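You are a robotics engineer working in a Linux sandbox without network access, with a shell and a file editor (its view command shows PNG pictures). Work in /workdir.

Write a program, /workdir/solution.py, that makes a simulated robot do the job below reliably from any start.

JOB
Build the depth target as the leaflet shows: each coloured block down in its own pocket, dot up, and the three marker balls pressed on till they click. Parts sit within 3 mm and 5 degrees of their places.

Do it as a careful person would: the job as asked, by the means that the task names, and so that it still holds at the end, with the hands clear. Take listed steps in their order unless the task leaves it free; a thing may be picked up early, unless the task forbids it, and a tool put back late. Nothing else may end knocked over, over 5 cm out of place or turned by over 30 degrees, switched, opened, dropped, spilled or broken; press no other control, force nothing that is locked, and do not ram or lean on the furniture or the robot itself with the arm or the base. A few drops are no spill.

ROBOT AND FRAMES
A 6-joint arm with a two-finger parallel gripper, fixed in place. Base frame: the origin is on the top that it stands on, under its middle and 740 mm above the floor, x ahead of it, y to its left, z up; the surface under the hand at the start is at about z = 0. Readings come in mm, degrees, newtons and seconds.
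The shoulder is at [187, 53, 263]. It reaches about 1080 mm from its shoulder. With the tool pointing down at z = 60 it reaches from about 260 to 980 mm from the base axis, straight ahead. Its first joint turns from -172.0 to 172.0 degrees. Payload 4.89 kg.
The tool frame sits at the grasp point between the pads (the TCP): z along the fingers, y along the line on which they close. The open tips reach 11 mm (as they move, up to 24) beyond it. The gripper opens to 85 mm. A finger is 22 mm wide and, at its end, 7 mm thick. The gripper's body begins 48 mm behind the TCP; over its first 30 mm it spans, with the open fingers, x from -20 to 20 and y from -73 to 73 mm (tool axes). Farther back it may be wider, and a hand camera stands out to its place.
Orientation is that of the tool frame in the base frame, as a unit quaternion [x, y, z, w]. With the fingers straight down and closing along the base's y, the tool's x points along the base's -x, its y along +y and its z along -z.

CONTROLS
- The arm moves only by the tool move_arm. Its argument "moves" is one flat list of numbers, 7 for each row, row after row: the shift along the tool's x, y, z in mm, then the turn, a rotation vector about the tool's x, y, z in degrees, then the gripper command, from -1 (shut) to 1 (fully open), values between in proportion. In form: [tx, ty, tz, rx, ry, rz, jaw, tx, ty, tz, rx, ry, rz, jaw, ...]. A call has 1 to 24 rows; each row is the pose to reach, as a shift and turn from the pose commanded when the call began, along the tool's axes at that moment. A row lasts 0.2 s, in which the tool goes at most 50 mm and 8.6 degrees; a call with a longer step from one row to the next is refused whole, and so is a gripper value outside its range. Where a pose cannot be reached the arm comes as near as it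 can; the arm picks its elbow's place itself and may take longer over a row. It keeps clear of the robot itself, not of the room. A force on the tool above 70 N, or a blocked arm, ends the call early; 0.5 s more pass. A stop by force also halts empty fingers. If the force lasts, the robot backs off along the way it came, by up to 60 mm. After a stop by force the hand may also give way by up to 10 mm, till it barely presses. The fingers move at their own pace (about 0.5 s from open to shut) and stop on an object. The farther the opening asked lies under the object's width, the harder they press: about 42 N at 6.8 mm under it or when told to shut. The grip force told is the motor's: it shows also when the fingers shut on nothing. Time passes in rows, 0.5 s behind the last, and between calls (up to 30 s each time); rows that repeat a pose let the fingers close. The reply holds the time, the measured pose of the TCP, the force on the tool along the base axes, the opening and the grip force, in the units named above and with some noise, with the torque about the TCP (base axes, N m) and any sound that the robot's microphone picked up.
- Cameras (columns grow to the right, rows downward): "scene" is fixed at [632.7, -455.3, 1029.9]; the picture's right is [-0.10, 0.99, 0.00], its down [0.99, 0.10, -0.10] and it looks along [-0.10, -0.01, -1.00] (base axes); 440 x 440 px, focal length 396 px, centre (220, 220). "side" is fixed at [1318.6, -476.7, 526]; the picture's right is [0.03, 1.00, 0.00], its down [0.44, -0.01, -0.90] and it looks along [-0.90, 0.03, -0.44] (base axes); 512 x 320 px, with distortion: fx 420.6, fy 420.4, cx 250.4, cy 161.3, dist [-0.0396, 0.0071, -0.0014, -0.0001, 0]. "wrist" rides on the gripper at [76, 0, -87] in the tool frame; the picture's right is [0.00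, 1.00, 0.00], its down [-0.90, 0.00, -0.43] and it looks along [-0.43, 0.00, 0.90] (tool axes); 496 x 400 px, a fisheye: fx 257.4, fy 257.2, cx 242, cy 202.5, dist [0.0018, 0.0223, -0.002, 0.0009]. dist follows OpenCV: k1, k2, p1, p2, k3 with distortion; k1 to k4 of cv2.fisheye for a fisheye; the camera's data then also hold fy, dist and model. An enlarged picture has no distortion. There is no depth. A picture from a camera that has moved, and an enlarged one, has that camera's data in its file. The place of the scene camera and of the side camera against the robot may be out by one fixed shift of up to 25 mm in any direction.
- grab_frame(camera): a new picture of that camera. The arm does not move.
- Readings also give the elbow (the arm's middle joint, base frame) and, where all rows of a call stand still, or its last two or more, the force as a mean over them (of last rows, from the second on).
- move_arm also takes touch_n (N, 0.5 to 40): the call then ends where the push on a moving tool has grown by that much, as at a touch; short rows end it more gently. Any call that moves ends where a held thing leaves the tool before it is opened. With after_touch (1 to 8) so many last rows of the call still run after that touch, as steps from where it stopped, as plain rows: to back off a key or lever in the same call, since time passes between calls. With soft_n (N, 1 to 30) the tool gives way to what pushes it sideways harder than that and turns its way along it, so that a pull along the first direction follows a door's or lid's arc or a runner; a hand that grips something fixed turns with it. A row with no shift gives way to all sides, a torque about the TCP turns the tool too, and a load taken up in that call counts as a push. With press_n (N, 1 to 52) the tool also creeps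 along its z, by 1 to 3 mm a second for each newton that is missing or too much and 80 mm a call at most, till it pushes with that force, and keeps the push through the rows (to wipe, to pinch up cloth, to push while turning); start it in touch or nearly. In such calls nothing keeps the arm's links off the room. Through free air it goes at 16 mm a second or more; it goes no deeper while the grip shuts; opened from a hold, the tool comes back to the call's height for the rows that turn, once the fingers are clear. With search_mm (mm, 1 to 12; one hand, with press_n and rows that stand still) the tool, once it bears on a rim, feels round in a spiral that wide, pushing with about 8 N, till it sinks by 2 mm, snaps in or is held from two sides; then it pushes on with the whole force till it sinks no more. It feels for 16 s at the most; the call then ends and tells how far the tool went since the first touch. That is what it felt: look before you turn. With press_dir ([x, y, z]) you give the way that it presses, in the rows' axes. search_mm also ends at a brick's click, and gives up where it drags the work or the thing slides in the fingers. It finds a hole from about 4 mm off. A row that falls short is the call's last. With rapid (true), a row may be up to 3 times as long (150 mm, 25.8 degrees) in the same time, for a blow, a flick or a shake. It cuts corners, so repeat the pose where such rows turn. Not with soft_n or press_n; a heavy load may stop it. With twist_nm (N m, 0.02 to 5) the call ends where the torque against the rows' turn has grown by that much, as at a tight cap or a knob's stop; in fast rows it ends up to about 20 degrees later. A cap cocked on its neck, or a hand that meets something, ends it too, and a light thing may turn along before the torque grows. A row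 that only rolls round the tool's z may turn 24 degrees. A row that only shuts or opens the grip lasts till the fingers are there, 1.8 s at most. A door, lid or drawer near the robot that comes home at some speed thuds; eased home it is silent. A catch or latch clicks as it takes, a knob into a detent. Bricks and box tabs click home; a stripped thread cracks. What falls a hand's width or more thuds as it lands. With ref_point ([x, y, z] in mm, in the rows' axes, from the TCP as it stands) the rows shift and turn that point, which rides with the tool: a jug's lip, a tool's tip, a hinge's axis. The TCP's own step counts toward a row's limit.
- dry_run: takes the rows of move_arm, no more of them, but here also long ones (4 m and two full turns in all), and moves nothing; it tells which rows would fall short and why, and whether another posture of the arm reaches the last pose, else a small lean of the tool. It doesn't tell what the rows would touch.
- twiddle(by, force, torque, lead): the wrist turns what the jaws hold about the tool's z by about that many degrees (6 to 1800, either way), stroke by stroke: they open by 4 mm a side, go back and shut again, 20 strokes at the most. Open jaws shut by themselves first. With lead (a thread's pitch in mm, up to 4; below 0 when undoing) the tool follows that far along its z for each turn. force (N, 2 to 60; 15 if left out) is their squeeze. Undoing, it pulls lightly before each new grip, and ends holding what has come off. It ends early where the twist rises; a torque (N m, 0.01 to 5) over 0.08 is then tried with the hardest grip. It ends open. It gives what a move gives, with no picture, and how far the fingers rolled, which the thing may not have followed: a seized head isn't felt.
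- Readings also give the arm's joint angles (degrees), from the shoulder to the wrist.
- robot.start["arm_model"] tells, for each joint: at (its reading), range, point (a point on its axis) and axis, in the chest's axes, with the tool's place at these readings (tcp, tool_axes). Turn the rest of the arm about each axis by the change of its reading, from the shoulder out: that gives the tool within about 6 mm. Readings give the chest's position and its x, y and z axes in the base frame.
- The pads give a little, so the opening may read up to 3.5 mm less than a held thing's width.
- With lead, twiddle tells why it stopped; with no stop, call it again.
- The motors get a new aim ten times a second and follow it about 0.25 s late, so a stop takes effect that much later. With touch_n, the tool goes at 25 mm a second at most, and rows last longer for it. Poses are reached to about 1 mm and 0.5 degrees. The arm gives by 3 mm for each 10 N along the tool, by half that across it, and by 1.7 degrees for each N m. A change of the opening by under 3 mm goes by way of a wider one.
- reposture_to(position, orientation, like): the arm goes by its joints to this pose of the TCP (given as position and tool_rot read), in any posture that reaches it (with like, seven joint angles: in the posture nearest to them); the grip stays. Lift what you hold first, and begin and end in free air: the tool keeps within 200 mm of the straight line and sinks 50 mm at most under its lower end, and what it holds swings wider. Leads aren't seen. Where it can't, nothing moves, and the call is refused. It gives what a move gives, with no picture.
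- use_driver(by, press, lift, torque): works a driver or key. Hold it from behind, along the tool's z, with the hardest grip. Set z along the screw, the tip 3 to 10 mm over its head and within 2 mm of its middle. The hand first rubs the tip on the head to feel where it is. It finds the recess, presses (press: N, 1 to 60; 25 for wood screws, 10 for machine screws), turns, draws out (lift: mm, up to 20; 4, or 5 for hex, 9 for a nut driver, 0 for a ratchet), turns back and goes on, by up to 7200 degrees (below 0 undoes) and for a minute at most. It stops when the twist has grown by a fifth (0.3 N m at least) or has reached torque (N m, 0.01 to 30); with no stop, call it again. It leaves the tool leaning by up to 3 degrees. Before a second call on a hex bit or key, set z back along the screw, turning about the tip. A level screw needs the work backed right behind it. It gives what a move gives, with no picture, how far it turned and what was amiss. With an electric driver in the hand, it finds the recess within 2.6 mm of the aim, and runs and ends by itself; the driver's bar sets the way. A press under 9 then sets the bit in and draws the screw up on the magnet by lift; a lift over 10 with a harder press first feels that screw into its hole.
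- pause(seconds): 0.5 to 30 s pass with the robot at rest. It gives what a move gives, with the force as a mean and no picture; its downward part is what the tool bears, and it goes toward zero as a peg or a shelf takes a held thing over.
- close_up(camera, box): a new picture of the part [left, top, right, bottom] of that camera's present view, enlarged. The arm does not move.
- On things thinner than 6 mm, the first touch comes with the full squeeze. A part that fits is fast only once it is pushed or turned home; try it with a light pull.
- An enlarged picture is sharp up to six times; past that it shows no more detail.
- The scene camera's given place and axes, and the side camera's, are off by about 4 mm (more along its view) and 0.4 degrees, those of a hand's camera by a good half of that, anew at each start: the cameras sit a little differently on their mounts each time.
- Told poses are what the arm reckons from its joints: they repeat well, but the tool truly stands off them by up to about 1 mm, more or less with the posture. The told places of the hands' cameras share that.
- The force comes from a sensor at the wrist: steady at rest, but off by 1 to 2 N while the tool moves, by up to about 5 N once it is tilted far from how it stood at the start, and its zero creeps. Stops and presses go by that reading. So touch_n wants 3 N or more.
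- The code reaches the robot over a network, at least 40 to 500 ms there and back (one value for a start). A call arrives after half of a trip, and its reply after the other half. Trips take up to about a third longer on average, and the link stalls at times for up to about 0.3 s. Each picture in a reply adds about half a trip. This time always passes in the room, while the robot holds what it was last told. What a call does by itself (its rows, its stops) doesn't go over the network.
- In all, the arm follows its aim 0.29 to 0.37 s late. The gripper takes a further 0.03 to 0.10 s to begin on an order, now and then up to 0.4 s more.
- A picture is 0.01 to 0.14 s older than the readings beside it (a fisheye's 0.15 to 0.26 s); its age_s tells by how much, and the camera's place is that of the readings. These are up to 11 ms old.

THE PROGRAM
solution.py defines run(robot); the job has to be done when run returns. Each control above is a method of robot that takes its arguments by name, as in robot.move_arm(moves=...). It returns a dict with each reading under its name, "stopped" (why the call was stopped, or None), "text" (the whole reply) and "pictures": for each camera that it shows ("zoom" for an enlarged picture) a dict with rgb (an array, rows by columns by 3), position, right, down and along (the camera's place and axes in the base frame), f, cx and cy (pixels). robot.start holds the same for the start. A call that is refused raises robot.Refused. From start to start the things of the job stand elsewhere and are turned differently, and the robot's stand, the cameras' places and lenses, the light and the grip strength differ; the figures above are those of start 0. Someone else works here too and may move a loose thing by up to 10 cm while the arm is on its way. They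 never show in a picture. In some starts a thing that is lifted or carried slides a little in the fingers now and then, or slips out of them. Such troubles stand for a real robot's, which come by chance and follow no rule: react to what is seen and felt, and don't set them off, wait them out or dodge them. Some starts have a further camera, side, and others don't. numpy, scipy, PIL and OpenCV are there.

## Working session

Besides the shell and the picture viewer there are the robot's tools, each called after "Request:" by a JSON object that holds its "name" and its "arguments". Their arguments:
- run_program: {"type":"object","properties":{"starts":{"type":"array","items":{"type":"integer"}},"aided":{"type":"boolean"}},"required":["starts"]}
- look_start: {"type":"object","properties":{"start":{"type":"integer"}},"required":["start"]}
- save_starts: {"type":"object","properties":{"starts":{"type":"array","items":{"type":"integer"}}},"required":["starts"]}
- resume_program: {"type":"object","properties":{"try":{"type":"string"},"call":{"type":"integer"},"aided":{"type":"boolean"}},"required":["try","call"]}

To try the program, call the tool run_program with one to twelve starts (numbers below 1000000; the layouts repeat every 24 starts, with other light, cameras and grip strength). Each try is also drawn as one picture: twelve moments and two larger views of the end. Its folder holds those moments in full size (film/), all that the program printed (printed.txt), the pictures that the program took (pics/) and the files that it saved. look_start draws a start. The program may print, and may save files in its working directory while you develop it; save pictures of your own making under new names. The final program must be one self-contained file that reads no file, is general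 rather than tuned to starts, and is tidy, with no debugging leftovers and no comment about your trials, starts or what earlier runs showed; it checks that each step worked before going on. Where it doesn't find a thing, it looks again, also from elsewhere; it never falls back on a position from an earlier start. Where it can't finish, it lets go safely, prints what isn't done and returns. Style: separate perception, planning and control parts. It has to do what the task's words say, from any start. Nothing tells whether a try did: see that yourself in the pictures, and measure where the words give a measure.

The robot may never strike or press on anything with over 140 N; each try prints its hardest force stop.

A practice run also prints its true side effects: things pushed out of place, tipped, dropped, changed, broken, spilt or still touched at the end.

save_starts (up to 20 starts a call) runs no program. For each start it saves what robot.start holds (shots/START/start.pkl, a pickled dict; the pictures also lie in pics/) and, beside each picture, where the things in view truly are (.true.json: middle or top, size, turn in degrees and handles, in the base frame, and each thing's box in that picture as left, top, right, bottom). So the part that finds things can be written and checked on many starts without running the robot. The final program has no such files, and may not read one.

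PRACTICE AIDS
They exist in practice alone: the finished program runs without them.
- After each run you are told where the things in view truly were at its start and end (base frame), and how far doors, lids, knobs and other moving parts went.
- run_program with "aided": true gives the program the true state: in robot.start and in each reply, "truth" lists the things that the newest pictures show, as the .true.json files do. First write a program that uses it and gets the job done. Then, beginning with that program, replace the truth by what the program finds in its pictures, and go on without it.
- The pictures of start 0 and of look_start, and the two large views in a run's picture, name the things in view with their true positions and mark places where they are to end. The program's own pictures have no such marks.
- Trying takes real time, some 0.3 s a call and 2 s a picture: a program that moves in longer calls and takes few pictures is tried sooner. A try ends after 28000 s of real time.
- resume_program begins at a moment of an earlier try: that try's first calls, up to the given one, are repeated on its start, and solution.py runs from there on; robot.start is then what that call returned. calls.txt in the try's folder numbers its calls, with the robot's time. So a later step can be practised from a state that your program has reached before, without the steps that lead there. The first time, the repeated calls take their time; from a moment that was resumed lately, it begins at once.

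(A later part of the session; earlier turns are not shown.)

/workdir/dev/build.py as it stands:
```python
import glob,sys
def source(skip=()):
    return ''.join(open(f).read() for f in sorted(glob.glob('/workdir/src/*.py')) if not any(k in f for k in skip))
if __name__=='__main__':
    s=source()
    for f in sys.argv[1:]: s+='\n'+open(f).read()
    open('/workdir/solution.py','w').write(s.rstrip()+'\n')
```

Request:
{"name": "run_program", "arguments": {"starts": [128,233,328,8]}}

```text
start 128: the program ran to its end; ended at 22 s after 14 calls; force stops 0; side effects: none; picture: runs/032_start128/film.png
truly, at the start (base frame, mm): target plate middle [570.0, 165.0, 45.0], turned -180.0 degrees; white block middle [810.0, 255.0, 43.0], turned 112.0 degrees; red block middle [310.0, 309.0, 37.0], turned 123.0 degrees; blue block middle [600.0, 3.0, 30.0], turned -4.0 degrees; yellow block middle [929.0, 293.0, 16.0], turned 130.0 degrees; green block middle [452.0, 329.0, 28.0], turned -8.0 degrees; purple block middle [912.0, 85.0, 12.0], turned -166.0 degrees; orange block middle [707.0, 15.0, 21.0], turned 172.0 degrees; teal block middle [363.0, 180.0, 25.0], turned 49.0 degrees; marker ball middle [756.0, 319.0, 24.0], turned 5.0 degrees; marker ball middle [728.0, 139.0, 24.0], turned -125.0 degrees; marker ball middle [729.0, 362.0, 24.0], turned -52.0 degrees; leaflet middle [520.0, -136.0, 133.0], turned 178.0 degrees
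truly, at the end (base frame, mm): target plate middle [570.0, 165.0, 45.0], turned -180.0 degrees; white block middle [810.0, 255.0, 43.0], turned 112.0 degrees; red block middle [310.0, 309.0, 37.0], turned 123.0 degrees; blue block middle [600.0, 3.0, 30.0], turned -4.0 degrees; yellow block middle [929.0, 293.0, 16.0], turned 130.0 degrees; green block middle [452.0, 329.0, 28.0], turned -8.0 degrees; purple block middle [912.0, 85.0, 12.0], turned -166.0 degrees; orange block middle [707.0, 15.0, 21.0], turned 172.0 degrees; teal block middle [363.0, 180.0, 25.0], turned 49.0 degrees; marker ball middle [756.0, 319.0, 24.0], turned 5.0 degrees; marker ball middle [728.0, 139.0, 24.0], turned -125.0 degrees; marker ball middle [729.0, 362.0, 24.0], turned -52.0 degrees
[559.5 177.0 28.0 yaw180.0 lean0.0] [559.5 219.0 10.0 yaw0.5 lean0.0] [513.6 -27.4 0.0 yaw178.2 lean0.0] 4 gap 40
[]

start 233: the program ran to its end; ended at 24 s after 15 calls; force stops 0; side effects: none; picture: runs/032_start233/film.png
truly, at the start (base frame, mm): target plate middle [488.0, -323.0, 44.0], turned 41.0 degrees; white block middle [836.0, -476.0, 43.0], turned -136.0 degrees; red block middle [368.0, -87.0, 27.0], turned -134.0 degrees; blue block middle [323.0, -139.0, 30.0], turned 103.0 degrees; yellow block middle [654.0, -200.0, 34.0], turned 108.0 degrees; green block middle [766.0, -218.0, 23.0], turned 78.0 degrees; purple block middle [636.0, -591.0, 17.0], turned 162.0 degrees; orange block middle [881.0, -403.0, 31.0], turned -127.0 degrees; teal block middle [389.0, -178.0, 25.0], turned -159.0 degrees; marker ball middle [902.0, -504.0, 9.0], turned 53.0 degrees; marker ball middle [774.0, -353.0, 24.0], turned 56.0 degrees; marker ball middle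 [318.0, -266.0, 14.0], turned -10.0 degrees; leaflet middle [378.0, -591.0, 133.0], turned 131.0 degrees
truly, at the end (base frame, mm): target plate middle [488.0, -323.0, 44.0], turned 41.0 degrees; white block middle [836.0, -476.0, 43.0], turned -136.0 degrees; red block middle [368.0, -87.0, 27.0], turned -134.0 degrees; blue block middle [323.0, -139.0, 30.0], turned 103.0 degrees; yellow block middle [654.0, -200.0, 34.0], turned 108.0 degrees; green block middle [766.0, -218.0, 23.0], turned 78.0 degrees; purple block middle [636.0, -591.0, 17.0], turned 162.0 degrees; orange block middle [881.0, -403.0, 31.0], turned -127.0 degrees; teal block middle [389.0, -178.0, 25.0], turned -159.0 degrees; marker ball middle [902.0, -504.0, 9.0], turned 53.0 degrees; marker ball middle [774.0, -353.0, 24.0], turned 56.0 degrees; marker ball middle [318.0, -266.0, 14.0], turned -10.0 degrees
[476.2 -331.8 28.0 yaw40.8 lean0.1] [608.2 -337.8 10.0 yaw135.0 lean0.0] [437.1 -540.0 0.0 yaw130.5 lean0.0] 4 gap 40
[]

start 328: the program ran to its end; ended at 20 s after 14 calls; force stops 0; side effects: none; picture: runs/032_start328/film.png
truly, at the start (base frame, mm): target plate middle [452.0, -494.0, 45.0], turned 134.0 degrees; white block middle [522.0, -763.0, 33.0], turned -32.0 degrees; red block middle [331.0, -384.0, 37.0], turned 175.0 degrees; blue block middle [214.0, -244.0, 30.0], turned -130.0 degrees; yellow block middle [512.0, -335.0, 34.0], turned 13.0 degrees; green block middle [191.0, -478.0, 18.0], turned -149.0 degrees; purple block middle [768.0, -634.0, 18.0], turned -148.0 degrees; orange block middle [670.0, -692.0, 31.0], turned -37.0 degrees; teal block middle [162.0, -384.0, 22.0], turned 107.0 degrees; marker ball middle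 [674.0, -523.0, 24.0], turned 74.0 degrees; marker ball middle [709.0, -475.0, 24.0], turned 0.0 degrees; marker ball middle [361.0, -296.0, 24.0], turned 5.0 degrees; leaflet middle [272.0, -770.0, 133.0], turned 135.0 degrees
truly, at the end (base frame, mm): target plate middle [452.0, -494.0, 45.0], turned 134.0 degrees; white block middle [522.0, -763.0, 33.0], turned -32.0 degrees; red block middle [331.0, -384.0, 37.0], turned 175.0 degrees; blue block middle [214.0, -244.0, 30.0], turned -130.0 degrees; yellow block middle [512.0, -335.0, 34.0], turned 13.0 degrees; green block middle [191.0, -478.0, 18.0], turned -149.0 degrees; purple block middle [768.0, -634.0, 18.0], turned -148.0 degrees; orange block middle [670.0, -692.0, 31.0], turned -37.0 degrees; teal block middle [162.0, -384.0, 22.0], turned 107.0 degrees; marker ball middle [674.0, -523.0, 24.0], turned 74.0 degrees; marker ball middle [709.0, -475.0, 24.0], turned 0.0 degrees; marker ball middle [361.0, -296.0, 24.0], turned 5.0 degrees
[444.6 -502.6 28.0 yaw134.2 lean0.1] [471.6 -472.6 10.0 yaw134.0 lean0.0] [340.0 -716.4 0.0 yaw134.8 lean0.0] 4 gap 40
[]

start 8: the program ran to its end; ended at 20 s after 14 calls; force stops 0; side effects: none; picture: runs/032_start8/film.png
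truly, at the start (base frame, mm): target plate middle [570.0, 165.0, 45.0], turned -180.0 degrees; white block middle [810.0, 255.0, 43.0], turned 112.0 degrees; red block middle [310.0, 309.0, 37.0], turned 123.0 degrees; blue block middle [600.0, 3.0, 30.0], turned -4.0 degrees; yellow block middle [929.0, 293.0, 16.0], turned 130.0 degrees; green block middle [452.0, 329.0, 28.0], turned -8.0 degrees; purple block middle [912.0, 85.0, 12.0], turned -166.0 degrees; orange block middle [707.0, 15.0, 21.0], turned 172.0 degrees; teal block middle [363.0, 180.0, 25.0], turned 49.0 degrees; marker ball middle [756.0, 319.0, 24.0], turned 5.0 degrees; marker ball middle [728.0, 139.0, 24.0], turned -125.0 degrees; marker ball middle [729.0, 362.0, 24.0], turned -52.0 degrees; leaflet middle [520.0, -136.0, 133.0], turned 178.0 degrees; target kit board middle [570.0, 205.0, 5.0], turned -180.0 degrees
truly, at the end (base frame, mm): target plate middle [570.0, 165.0, 45.0], turned -180.0 degrees; white block middle [810.0, 255.0, 43.0], turned 112.0 degrees; red block middle [310.0, 309.0, 37.0], turned 123.0 degrees; blue block middle [600.0, 3.0, 30.0], turned -4.0 degrees; yellow block middle [929.0, 293.0, 16.0], turned 130.0 degrees; green block middle [452.0, 329.0, 28.0], turned -8.0 degrees; purple block middle [912.0, 85.0, 12.0], turned -166.0 degrees; orange block middle [707.0, 15.0, 21.0], turned 172.0 degrees; teal block middle [363.0, 180.0, 25.0], turned 49.0 degrees; marker ball middle [756.0, 319.0, 24.0], turned 5.0 degrees; marker ball middle [728.0, 139.0, 24.0], turned -125.0 degrees; marker ball middle [729.0, 362.0, 24.0], turned -52.0 degrees
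[579.7 162.1 28.0 yaw179.6 lean0.1] [579.7 201.1 10.0 yaw-0.5 lean0.0] [533.6 -44.5 0.0 yaw178.0 lean0.0] 4 gap 40
[]
```

```bash
cd /workdir; python dev/build.py; cp solution.py dev/solution_clean_033.py; cp -r src src_033; awk 'length>120' solution.py | wc -l; grep -c "pickle\|open(" solution.py
```

```text
0
0
```

Request:
{"name": "run_program", "arguments": {"starts": [400,401,402,403,404,405,406,407,408,409,410,411]}}

```text
start 400: the program ran to its end; ended at 677 s after 357 calls; force stops 0; side effects: none; picture: runs/033_start400/film.png
truly, at the start (base frame, mm): target plate middle [452.0, -494.0, 45.0], turned 134.0 degrees; white block middle [522.0, -763.0, 33.0], turned -32.0 degrees; red block middle [331.0, -384.0, 37.0], turned 175.0 degrees; blue block middle [214.0, -244.0, 30.0], turned -130.0 degrees; yellow block middle [512.0, -335.0, 34.0], turned 13.0 degrees; green block middle [191.0, -478.0, 18.0], turned -149.0 degrees; purple block middle [768.0, -633.0, 18.0], turned -148.0 degrees; orange block middle [670.0, -692.0, 31.0], turned -37.0 degrees; teal block middle [162.0, -384.0, 22.0], turned 107.0 degrees; marker ball middle [674.0, -523.0, 24.0], turned 74.0 degrees; marker ball middle [709.0, -475.0, 24.0], turned 0.0 degrees; marker ball middle [361.0, -296.0, 24.0], turned 5.0 degrees; target kit board middle [481.0, -466.0, 5.0], turned 134.0 degrees; leaflet middle [272.0, -770.0, 133.0], turned 135.0 degrees
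truly, at the end (base frame, mm): target plate middle [452.0, -494.0, 45.0], turned 134.0 degrees; white block middle [493.0, -578.0, 51.0], turned 134.0 degrees; red block middle [452.0, -536.0, 45.0], turned 44.0 degrees; blue block middle [409.0, -493.0, 48.0], turned -136.0 degrees; yellow block middle [368.0, -450.0, 42.0], turned -46.0 degrees; green block middle [536.0, -537.0, 36.0], turned -136.0 degrees; purple block middle [494.0, -494.0, 30.0], turned 135.0 degrees; orange block middle [453.0, -451.0, 39.0], turned -46.0 degrees; teal block middle [411.0, -408.0, 33.0], turned 44.0 degrees; marker ball middle [316.0, -473.0, 71.0], turned 44.0 degrees; marker ball middle [469.0, -630.0, 86.0], turned -13.0 degrees; marker ball middle [470.0, -393.0, 56.0], turned 1.0 degrees; target kit board middle [481.0, -466.0, 5.0], turned 134.0 degrees; leaflet middle [272.0, -770.0, 133.0], turned 135.0 degrees
truly, parts that move: brown mailer left front ear turns from 90 (shut) to 0 (open) degrees: -0 at the start, -0 to -0 on the way, -0 at the end; brown mailer left inner wall turns from 90 (shut) to 0 (open) degrees: 0 at the start, 0 to 0 on the way, 0 at the end; brown mailer left wall top turns from 90 (shut) to 0 (open) degrees: 0 at the start, 0 to 0 on the way, 0 at the end; brown mailer left outer wall turns from 90 (shut) to 0 (open) degrees: -0 at the start, -0 to -0 on the way, -0 at the end
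All parts are fitted.

start 401: the program ran to its end; ended at 695 s after 357 calls; force stops 0; side effects: none; picture: runs/033_start401/film.png
truly, at the start (base frame, mm): target plate middle [488.0, -323.0, 44.0], turned 41.0 degrees; white block middle [836.0, -476.0, 43.0], turned -136.0 degrees; red block middle [368.0, -87.0, 27.0], turned -134.0 degrees; blue block middle [323.0, -139.0, 30.0], turned 103.0 degrees; yellow block middle [654.0, -200.0, 34.0], turned 108.0 degrees; green block middle [766.0, -218.0, 23.0], turned 78.0 degrees; purple block middle [636.0, -591.0, 17.0], turned 162.0 degrees; orange block middle [881.0, -403.0, 31.0], turned -127.0 degrees; teal block middle [389.0, -178.0, 25.0], turned -159.0 degrees; marker ball middle [902.0, -504.0, 9.0], turned 53.0 degrees; marker ball middle [774.0, -353.0, 24.0], turned 56.0 degrees; marker ball middle [318.0, -266.0, 14.0], turned -10.0 degrees; leaflet middle [378.0, -591.0, 133.0], turned 131.0 degrees; target kit board middle [619.0, -329.0, 5.0], turned 135.0 degrees
truly, at the end (base frame, mm): target plate middle [488.0, -323.0, 44.0], turned 41.0 degrees; white block middle [401.0, -359.0, 49.0], turned 41.0 degrees; red block middle [446.0, -320.0, 44.0], turned -49.0 degrees; blue block middle [491.0, -281.0, 47.0], turned 131.0 degrees; yellow block middle [537.0, -242.0, 42.0], turned -138.0 degrees; green block middle [440.0, -405.0, 34.0], turned 130.0 degrees; purple block middle [485.0, -366.0, 28.0], turned 41.0 degrees; orange block middle [531.0, -326.0, 38.0], turned -139.0 degrees; teal block middle [576.0, -287.0, 33.0], turned -49.0 degrees; marker ball middle [517.0, -189.0, 71.0], turned -177.0 degrees; marker ball middle [588.0, -347.0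, 56.0], turned 43.0 degrees; marker ball middle [351.0, -333.0, 84.0], turned 0.0 degrees; target kit board middle [619.0, -329.0, 5.0], turned 135.0 degrees; leaflet middle [378.0, -591.0, 133.0], turned 131.0 degrees
All parts are fitted.

start 402: the program ran to its end; ended at 572 s after 294 calls; force stops 0; side effects: none; picture: runs/033_start402/film.png
truly, at the start (base frame, mm): target plate middle [670.0, -135.0, 45.0], turned -180.0 degrees; white block middle [915.0, -153.0, 43.0], turned -113.0 degrees; red block middle [368.0, 10.0, 37.0], turned -157.0 degrees; blue block middle [336.0, -235.0, 30.0], turned 167.0 degrees; yellow block middle [794.0, 32.0, 34.0], turned 14.0 degrees; green block middle [314.0, -91.0, 18.0], turned 114.0 degrees; purple block middle [778.0, -294.0, 12.0], turned 23.0 degrees; orange block middle [1026.0, -190.0, 21.0], turned 52.0 degrees; teal block middle [430.0, -99.0, 25.0], turned 18.0 degrees; marker ball middle [977.0, -150.0, 24.0], turned 91.0 degrees; marker ball middle [534.0, -277.0, 14.0], turned 177.0 degrees; marker ball middle [926.0, -96.0, 24.0], turned 88.0 degrees; leaflet middle [742.0, -452.0, 133.0], turned -180.0 degrees; target kit board middle [670.0, -95.0, 5.0], turned -180.0 degrees
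truly, at the end (base frame, mm): target plate middle [670.0, -135.0, 45.0], turned 180.0 degrees; white block middle [760.0, -165.0, 51.0], turned 180.0 degrees; red block middle [700.0, -165.0, 45.0], turned 90.0 degrees; blue block middle [640.0, -165.0, 48.0], turned -90.0 degrees; yellow block middle [580.0, -165.0, 42.0], turned -1.0 degrees; green block middle [760.0, -105.0, 36.0], turned -91.0 degrees; purple block middle [700.0, -105.0, 30.0], turned 180.0 degrees; orange block middle [640.0, -104.0, 39.0], turned 0.0 degrees; teal block middle [580.0, -105.0, 33.0], turned 91.0 degrees; marker ball middle [780.0, -218.0, 86.0], turned 9.0 degrees; marker ball middle [560.0, -218.0, 71.0], turned 178.0 degrees; marker ball middle [610.0, -52.0, 56.0], turned 90.0 degrees; target kit board middle [670.0, -95.0, 5.0], turned 180.0 degrees; leaflet middle [742.0, -452.0, 133.0], turned -180.0 degrees
All parts are fitted.

start 403: the program ran to its end; ended at 719 s after 321 calls; force stops 0; side effects: none; picture: runs/033_start403/film.png
truly, at the start (base frame, mm): target plate middle [769.0, -134.0, 45.0], turned -180.0 degrees; white block middle [1060.0, 26.0, 43.0], turned 84.0 degrees; red block middle [505.0, -69.0, 37.0], turned 37.0 degrees; blue block middle [533.0, -159.0, 40.0], turned -25.0 degrees; yellow block middle [1045.0, -151.0, 34.0], turned 71.0 degrees; green block middle [495.0, 31.0, 28.0], turned -155.0 degrees; purple block middle [948.0, -143.0, 22.0], turned -40.0 degrees; orange block middle [891.0, -295.0, 21.0], turned -40.0 degrees; teal block middle [701.0, 46.0, 25.0], turned -33.0 degrees; marker ball middle [964.0, 28.0, 24.0], turned 1.0 degrees; marker ball middle [617.0, 63.0, 24.0], turned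 -90.0 degrees; marker ball middle [684.0, -328.0, 9.0], turned -177.0 degrees; target kit board middle [769.0, -94.0, 5.0], turned -180.0 degrees
truly, at the end (base frame, mm): target plate middle [769.0, -134.0, 45.0], turned 180.0 degrees; white block middle [859.0, -164.0, 51.0], turned 179.0 degrees; red block middle [799.0, -164.0, 45.0], turned 90.0 degrees; blue block middle [738.0, -164.0, 48.0], turned -90.0 degrees; yellow block middle [679.0, -164.0, 42.0], turned 0.0 degrees; green block middle [859.0, -104.0, 36.0], turned -90.0 degrees; purple block middle [799.0, -104.0, 30.0], turned -180.0 degrees; orange block middle [739.0, -104.0, 39.0], turned 0.0 degrees; teal block middle [679.0, -104.0, 33.0], turned 90.0 degrees; marker ball middle [709.0, -51.0, 56.0], turned -3.0 degrees; marker ball middle [879.0, -217.0, 86.0], turned -110.0 degrees; marker ball middle [659.0, -217.0, 71.0], turned -177.0 degrees; target kit board middle [769.0, -94.0, 5.0], turned -180.0 degrees; leaflet middle [811.0, -464.0, 133.0], turned -180.0 degrees
All parts are fitted.

start 404: the program ran to its end; ended at 865 s after 395 calls; force stops 0; side effects: none; picture: runs/033_start404/film.png
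truly, at the start (base frame, mm): target plate middle [719.0, -135.0, 45.0], turned -180.0 degrees; white block middle [807.0, -317.0, 16.0], turned -10.0 degrees; red block middle [568.0, -301.0, 27.0], turned 35.0 degrees; blue block middle [354.0, -90.0, 16.0], turned -119.0 degrees; yellow block middle [649.0, -279.0, 24.0], turned 160.0 degrees; green block middle [487.0, -221.0, 28.0], turned 87.0 degrees; purple block middle [886.0, -135.0, 22.0], turned -18.0 degrees; orange block middle [1003.0, -243.0, 31.0], turned -77.0 degrees; teal block middle [397.0, -267.0, 20.0], turned 69.0 degrees; marker ball middle [907.0, 42.0, 24.0], turned 73.0 degrees; marker ball middle [557.0, -54.0, 24.0], turned -105.0 degrees; marker ball middle [869.0, 35.0, 24.0], turned 16.0 degrees
truly, at the end (base frame, mm): target plate middle [719.0, -135.0, 45.0], turned 180.0 degrees; white block middle [809.0, -165.0, 51.0], turned 180.0 degrees; red block middle [749.0, -165.0, 45.0], turned 90.0 degrees; blue block middle [689.0, -164.0, 48.0], turned -90.0 degrees; yellow block middle [629.0, -165.0, 42.0], turned 0.0 degrees; green block middle [809.0, -105.0, 36.0], turned -90.0 degrees; purple block middle [749.0, -105.0, 30.0], turned 180.0 degrees; orange block middle [689.0, -105.0, 39.0], turned 0.0 degrees; teal block middle [629.0, -105.0, 33.0], turned 90.0 degrees; marker ball middle [609.0, -218.0, 71.0], turned 43.0 degrees; marker ball middle [659.0, -52.0, 56.0], turned -91.0 degrees; marker ball middle [829.0, -218.0, 86.0], turned 9.0 degrees; target kit board middle [719.0, -95.0, 5.0], turned -180.0 degrees; leaflet middle [821.0, -473.0, 133.0], turned 180.0 degrees
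The white block: it is no longer where it was.
All parts are fitted.

start 405: the program ran to its end; ended at 828 s after 381 calls; force stops 0; side effects: none; picture: runs/033_start405/film.png
truly, at the start (base frame, mm): target plate middle [687.0, -210.0, 45.0], turned 164.0 degrees; white block middle [1037.0, -287.0, 16.0], turned 52.0 degrees; red block middle [311.0, -136.0, 27.0], turned 101.0 degrees; blue block middle [396.0, -142.0, 40.0], turned -145.0 degrees; yellow block middle [919.0, -294.0, 24.0], turned -63.0 degrees; green block middle [541.0, 35.0, 28.0], turned 5.0 degrees; purple block middle [660.0, 30.0, 22.0], turned 87.0 degrees; orange block middle [831.0, -10.0, 31.0], turned -130.0 degrees; teal block middle [330.0, -249.0, 15.0], turned 122.0 degrees; marker ball middle [1015.0, -100.0, 14.0], turned -73.0 degrees; marker ball middle [349.0, -16.0, 14.0], turned -39.0 degrees; marker ball middle [500.0, -297.0, 14.0], turned 106.0 degrees; leaflet middle [602.0, -469.0, 133.0], turned -179.0 degrees
truly, at the end (base frame, mm): target plate middle [687.0, -210.0, 45.0], turned 164.0 degrees; white block middle [765.0, -264.0, 51.0], turned 164.0 degrees; red block middle [708.0, -247.0, 45.0], turned 74.0 degrees; blue block middle [650.0, -231.0, 48.0], turned -106.0 degrees; yellow block middle [593.0, -214.0, 42.0], turned -16.0 degrees; green block middle [782.0, -206.0, 36.0], turned -106.0 degrees; purple block middle [724.0, -190.0, 30.0], turned 164.0 degrees; orange block middle [667.0, -173.0, 39.0], turned -16.0 degrees; teal block middle [609.0, -156.0, 33.0], turned 74.0 degrees; marker ball middle [558.0, -259.0, 71.0], turned 169.0 degrees; marker ball middle [770.0, -321.0, 86.0], turned 46.0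 degrees; marker ball middle [653.0, -114.0, 56.0], turned 124.0 degrees; target kit board middle [670.0, -95.0, 5.0], turned -180.0 degrees; leaflet middle [602.0, -469.0, 133.0], turned -179.0 degrees
The white block: it met something on its way down.
All parts are fitted.

start 406: the program ran to its end; ended at 847 s after 360 calls; force stops 0; side effects: none; picture: runs/033_start406/film.png
truly, at the start (base frame, mm): target plate middle [501.0, -375.0, 45.0], turned -36.0 degrees; white block middle [717.0, -691.0, 16.0], turned -148.0 degrees; red block middle [433.0, -118.0, 37.0], turned 85.0 degrees; blue block middle [591.0, -199.0, 40.0], turned 125.0 degrees; yellow block middle [661.0, -537.0, 34.0], turned -65.0 degrees; green block middle [531.0, -154.0, 28.0], turned 129.0 degrees; purple block middle [579.0, -550.0, 22.0], turned 77.0 degrees; orange block middle [791.0, -390.0, 31.0], turned -58.0 degrees; teal block middle [478.0, -52.0, 25.0], turned 153.0 degrees; marker ball middle [781.0, -476.0, 24.0], turned -47.0 degrees; marker ball middle [394.0, -35.0, 14.0], turned 161.0 degrees; marker ball middle [340.0, -154.0, 24.0], turned 4.0 degrees; leaflet middle [241.0, -508.0, 133.0], turned 144.0 degrees; target kit board middle [549.0, -328.0, 5.0], turned 135.0 degrees
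truly, at the end (base frame, mm): target plate middle [501.0, -375.0, 45.0], turned -36.0 degrees; white block middle [447.0, -298.0, 51.0], turned -37.0 degrees; red block middle [495.0, -333.0, 45.0], turned -126.0 degrees; blue block middle [544.0, -368.0, 48.0], turned 54.0 degrees; yellow block middle [592.0, -404.0, 42.0], turned 143.0 degrees; green block middle [411.0, -346.0, 36.0], turned 54.0 degrees; purple block middle [459.0, -382.0, 30.0], turned -36.0 degrees; orange block middle [508.0, -416.0, 39.0], turned 143.0 degrees; teal block middle [556.0, -452.0, 33.0], turned -126.0 degrees; marker ball middle [639.0, -373.0, 71.0], turned -54.0 degrees; marker ball middle [462.0, -243.0, 86.0], turned 137.0 degrees; marker ball middle [501.0, -477.0, 56.0], turned 90.0 degrees; target kit board middle [549.0, -328.0, 5.0], turned 135.0 degrees; leaflet middle [241.0, -508.0, 133.0], turned 144.0 degrees
The yellow block: it slipped out of the fingers.
All parts are fitted.

start 407: the program ran to its end; ended at 733 s after 354 calls; force stops 0; side effects: none; picture: runs/033_start407/film.png
truly, at the start (base frame, mm): target plate middle [764.0, -72.0, 45.0], turned 6.0 degrees; white block middle [931.0, -262.0, 16.0], turned -2.0 degrees; red block middle [651.0, -250.0, 27.0], turned -85.0 degrees; blue block middle [483.0, -173.0, 40.0], turned -76.0 degrees; yellow block middle [1008.0, -186.0, 34.0], turned 67.0 degrees; green block middle [385.0, 6.0, 18.0], turned -12.0 degrees; purple block middle [882.0, 88.0, 22.0], turned 28.0 degrees; orange block middle [1013.0, -87.0, 31.0], turned 128.0 degrees; teal block middle [796.0, -228.0, 18.0], turned -148.0 degrees; marker ball middle [944.0, -59.0, 24.0], turned 21.0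 degrees; marker ball middle [452.0, -10.0, 24.0], turned 153.0 degrees; marker ball middle [500.0, 34.0, 24.0], turned 58.0 degrees
truly, at the end (base frame, mm): target plate middle [764.0, -72.0, 45.0], turned 6.0 degrees; white block middle [672.0, -51.0, 51.0], turned 5.0 degrees; red block middle [731.0, -45.0, 45.0], turned -84.0 degrees; blue block middle [791.0, -38.0, 48.0], turned 96.0 degrees; yellow block middle [850.0, -33.0, 42.0], turned -174.0 degrees; green block middle [678.0, -111.0, 36.0], turned 96.0 degrees; purple block middle [738.0, -105.0, 30.0], turned 6.0 degrees; orange block middle [797.0, -98.0, 39.0], turned -174.0 degrees; teal block middle [856.0, -92.0, 33.0], turned -84.0 degrees; marker ball middle [646.0, 0.0, 86.0], turned 12.0 degrees; marker ball middle [832.0, -148.0, 56.0], turned 153.0 degrees; marker ball middle [865.0, 22.0, 71.0], turned 51.0 degrees; target kit board middle [719.0, -45.0, 5.0], turned -180.0 degrees; leaflet middle [812.0, -397.0, 133.0], turned -179.0 degrees
The white block: it is no longer where it was.
All parts are fitted.

start 408: the program ran to its end; ended at 732 s after 374 calls; force stops 0; side effects: none; picture: runs/033_start408/film.png
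truly, at the start (base frame, mm): target plate middle [417.0, -571.0, 45.0], turned -53.0 degrees; white block middle [751.0, -632.0, 43.0], turned -107.0 degrees; red block middle [452.0, -367.0, 37.0], turned -155.0 degrees; blue block middle [260.0, -378.0, 40.0], turned -93.0 degrees; yellow block middle [484.0, -768.0, 34.0], turned 67.0 degrees; green block middle [366.0, -250.0, 28.0], turned 29.0 degrees; purple block middle [548.0, -371.0, 18.0], turned 113.0 degrees; orange block middle [628.0, -608.0, 31.0], turned 173.0 degrees; teal block middle [190.0, -544.0, 15.0], turned 42.0 degrees; marker ball middle [742.0, -714.0, 9.0], turned 52.0 degrees; marker ball middle [668.0, -662.0, 24.0], turned -102.0 degrees; marker ball middle [319.0, -670.0, 14.0], turned -169.0 degrees; leaflet middle [212.0, -752.0, 133.0], turned 136.0 degrees
truly, at the end (base frame, mm): target plate middle [417.0, -571.0, 45.0], turned -53.0 degrees; white block middle [387.0, -482.0, 51.0], turned -53.0 degrees; red block middle [423.0, -530.0, 45.0], turned -143.0 degrees; blue block middle [459.0, -577.0, 48.0], turned 37.0 degrees; yellow block middle [495.0, -626.0, 42.0], turned 127.0 degrees; green block middle [339.0, -517.0, 36.0], turned 37.0 degrees; purple block middle [375.0, -566.0, 30.0], turned -53.0 degrees; orange block middle [411.0, -613.0, 39.0], turned 127.0 degrees; teal block middle [448.0, -661.0, 33.0], turned -143.0 degrees; marker ball middle [417.0, -434.0, 86.0], turned 18.0 degrees; marker ball middle [387.0, -669.0, 56.0], turned -125.0 degrees; marker ball middle [550.0, -609.0, 71.0], turned -146.0 degrees; target kit board middle [466.0, -534.0, 5.0], turned 137.0 degrees; leaflet middle [212.0, -752.0, 133.0], turned 136.0 degrees
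The ball for the tall post: it is no longer where it was.
All parts are fitted.

start 409: the program ran to its end; ended at 541 s after 294 calls; force stops 0; side effects: none; picture: runs/033_start409/film.png
truly, at the start (base frame, mm): target plate middle [759.0, -83.0, 45.0], turned -1.0 degrees; white block middle [1015.0, -7.0, 43.0], turned 163.0 degrees; red block middle [571.0, -32.0, 37.0], turned -41.0 degrees; blue block middle [411.0, -229.0, 30.0], turned -108.0 degrees; yellow block middle [898.0, -249.0, 24.0], turned -147.0 degrees; green block middle [644.0, 83.0, 28.0], turned 124.0 degrees; purple block middle [994.0, -161.0, 22.0], turned 74.0 degrees; orange block middle [931.0, -96.0, 31.0], turned -85.0 degrees; teal block middle [380.0, 45.0, 15.0], turned 106.0 degrees; marker ball middle [596.0, 127.0, 24.0], turned 113.0 degrees; marker ball middle [663.0, -228.0, 14.0], turned 164.0 degrees; marker ball middle [715.0, -229.0, 14.0], turned 50.0 degrees; leaflet middle [685.0, -398.0, 133.0], turned 180.0 degrees; target kit board middle [736.0, -26.0, 5.0], turned -179.0 degrees
truly, at the end (base frame, mm): target plate middle [759.0, -83.0, 45.0], turned -1.0 degrees; white block middle [669.0, -52.0, 51.0], turned -1.0 degrees; red block middle [729.0, -52.0, 45.0], turned -91.0 degrees; blue block middle [789.0, -53.0, 48.0], turned 89.0 degrees; yellow block middle [849.0, -54.0, 42.0], turned 180.0 degrees; green block middle [669.0, -112.0, 36.0], turned 89.0 degrees; purple block middle [729.0, -113.0, 30.0], turned 0.0 degrees; orange block middle [789.0, -113.0, 39.0], turned 179.0 degrees; teal block middle [848.0, -114.0, 33.0], turned -91.0 degrees; marker ball middle [818.0, -167.0, 56.0], turned 79.0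 degrees; marker ball middle [649.0, 1.0, 86.0], turned -166.0 degrees; marker ball middle [869.0, -1.0, 71.0], turned 70.0 degrees; target kit board middle [736.0, -26.0, 5.0], turned -179.0 degrees; leaflet middle [685.0, -398.0, 133.0], turned 180.0 degrees
All parts are fitted.

start 410: the program ran to its end; ended at 885 s after 374 calls; force stops 0; side effects: none; picture: runs/033_start410/film.png
truly, at the start (base frame, mm): target plate middle [520.0, -428.0, 45.0], turned 135.0 degrees; white block middle [849.0, -627.0, 15.0], turned -128.0 degrees; red block middle [511.0, -159.0, 37.0], turned -123.0 degrees; blue block middle [307.0, -228.0, 40.0], turned 172.0 degrees; yellow block middle [586.0, -737.0, 15.0], turned 121.0 degrees; green block middle [602.0, -266.0, 28.0], turned 37.0 degrees; purple block middle [655.0, -308.0, 22.0], turned 107.0 degrees; orange block middle [542.0, -646.0, 21.0], turned -127.0 degrees; teal block middle [332.0, -146.0, 15.0], turned 102.0 degrees; marker ball middle [756.0, -678.0, 14.0], turned -70.0 degrees; marker ball middle [781.0, -458.0, 24.0], turned -32.0 degrees; marker ball middle [570.0, -221.0, 24.0], turned 68.0 degrees
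truly, at the end (base frame, mm): target plate middle [520.0, -428.0, 45.0], turned 135.0 degrees; white block middle [562.0, -513.0, 51.0], turned 135.0 degrees; red block middle [520.0, -470.0, 45.0], turned 45.0 degrees; blue block middle [478.0, -428.0, 48.0], turned -135.0 degrees; yellow block middle [434.0, -385.0, 42.0], turned -45.0 degrees; green block middle [604.0, -470.0, 36.0], turned -135.0 degrees; purple block middle [562.0, -428.0, 30.0], turned 135.0 degrees; orange block middle [520.0, -385.0, 39.0], turned -45.0 degrees; teal block middle [477.0, -343.0, 33.0], turned 45.0 degrees; marker ball middle [539.0, -564.0, 86.0], turned -19.0 degrees; marker ball middle [536.0, -326.0, 56.0], turned -43.0 degrees; marker ball middle [383.0, -408.0, 71.0], turned 36.0 degrees; target kit board middle [548.0, -400.0, 5.0], turned 135.0 degrees; leaflet middle [386.0, -712.0, 133.0], turned 134.0 degrees
truly, parts that move: brown mailer left inner wall turns from 90 (shut) to 0 (open) degrees: 0 at the start, 0 to 0 on the way, 0 at the end
All parts are fitted.

start 411: the program ran to its end; ended at 810 s after 404 calls; force stops 0; side effects: none; picture: runs/033_start411/film.png
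truly, at the start (base frame, mm): target plate middle [670.0, -85.0, 45.0], turned 180.0 degrees; white block middle [965.0, 9.0, 43.0], turned 64.0 degrees; red block middle [613.0, -244.0, 27.0], turned -26.0 degrees; blue block middle [697.0, -229.0, 30.0], turned -85.0 degrees; yellow block middle [1024.0, -44.0, 16.0], turned 128.0 degrees; green block middle [432.0, -121.0, 28.0], turned -69.0 degrees; purple block middle [854.0, -249.0, 12.0], turned 26.0 degrees; orange block middle [998.0, -170.0, 21.0], turned 120.0 degrees; teal block middle [328.0, -178.0, 15.0], turned 69.0 degrees; marker ball middle [517.0, -54.0, 24.0], turned 77.0 degrees; marker ball middle [847.0, -157.0, 24.0], turned -164.0 degrees; marker ball middle [592.0, 111.0, 24.0], turned -106.0 degrees; target kit board middle [670.0, -45.0, 5.0], turned -180.0 degrees; leaflet middle [680.0, -393.0, 133.0], turned 177.0 degrees
truly, at the end (base frame, mm): target plate middle [670.0, -85.0, 45.0], turned 180.0 degrees; white block middle [760.0, -115.0, 51.0], turned -179.0 degrees; red block middle [700.0, -115.0, 45.0], turned 90.0 degrees; blue block middle [640.0, -115.0, 48.0], turned -90.0 degrees; yellow block middle [580.0, -115.0, 42.0], turned 0.0 degrees; green block middle [760.0, -55.0, 36.0], turned -89.0 degrees; purple block middle [700.0, -55.0, 30.0], turned 180.0 degrees; orange block middle [640.0, -55.0, 39.0], turned 0.0 degrees; teal block middle [580.0, -55.0, 33.0], turned 90.0 degrees; marker ball middle [610.0, -2.0, 56.0], turned 93.0 degrees; marker ball middle [560.0, -168.0, 71.0], turned -176.0 degrees; marker ball middle [780.0, -168.0, 86.0], turned -137.0 degrees; target kit board middle [670.0, -45.0, 5.0], turned -180.0 degrees; leaflet middle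 [680.0, -393.0, 133.0], turned 177.0 degrees
The white block: it slipped out of the fingers.
The ball for the middle post: it is slipping between the fingers.
The ball for the short post: it is slipping between the fingers.
All parts are fitted.
```

```bash
cd /workdir && cmp solution.py dev/solution_clean_033.py && echo same && wc solution.py && grep -n -i -E "open\(|pickle|imwrite|truth|trial|start [0-9]" solution.py | head
```

```text
same
  2044  12149 102738 solution.py
```

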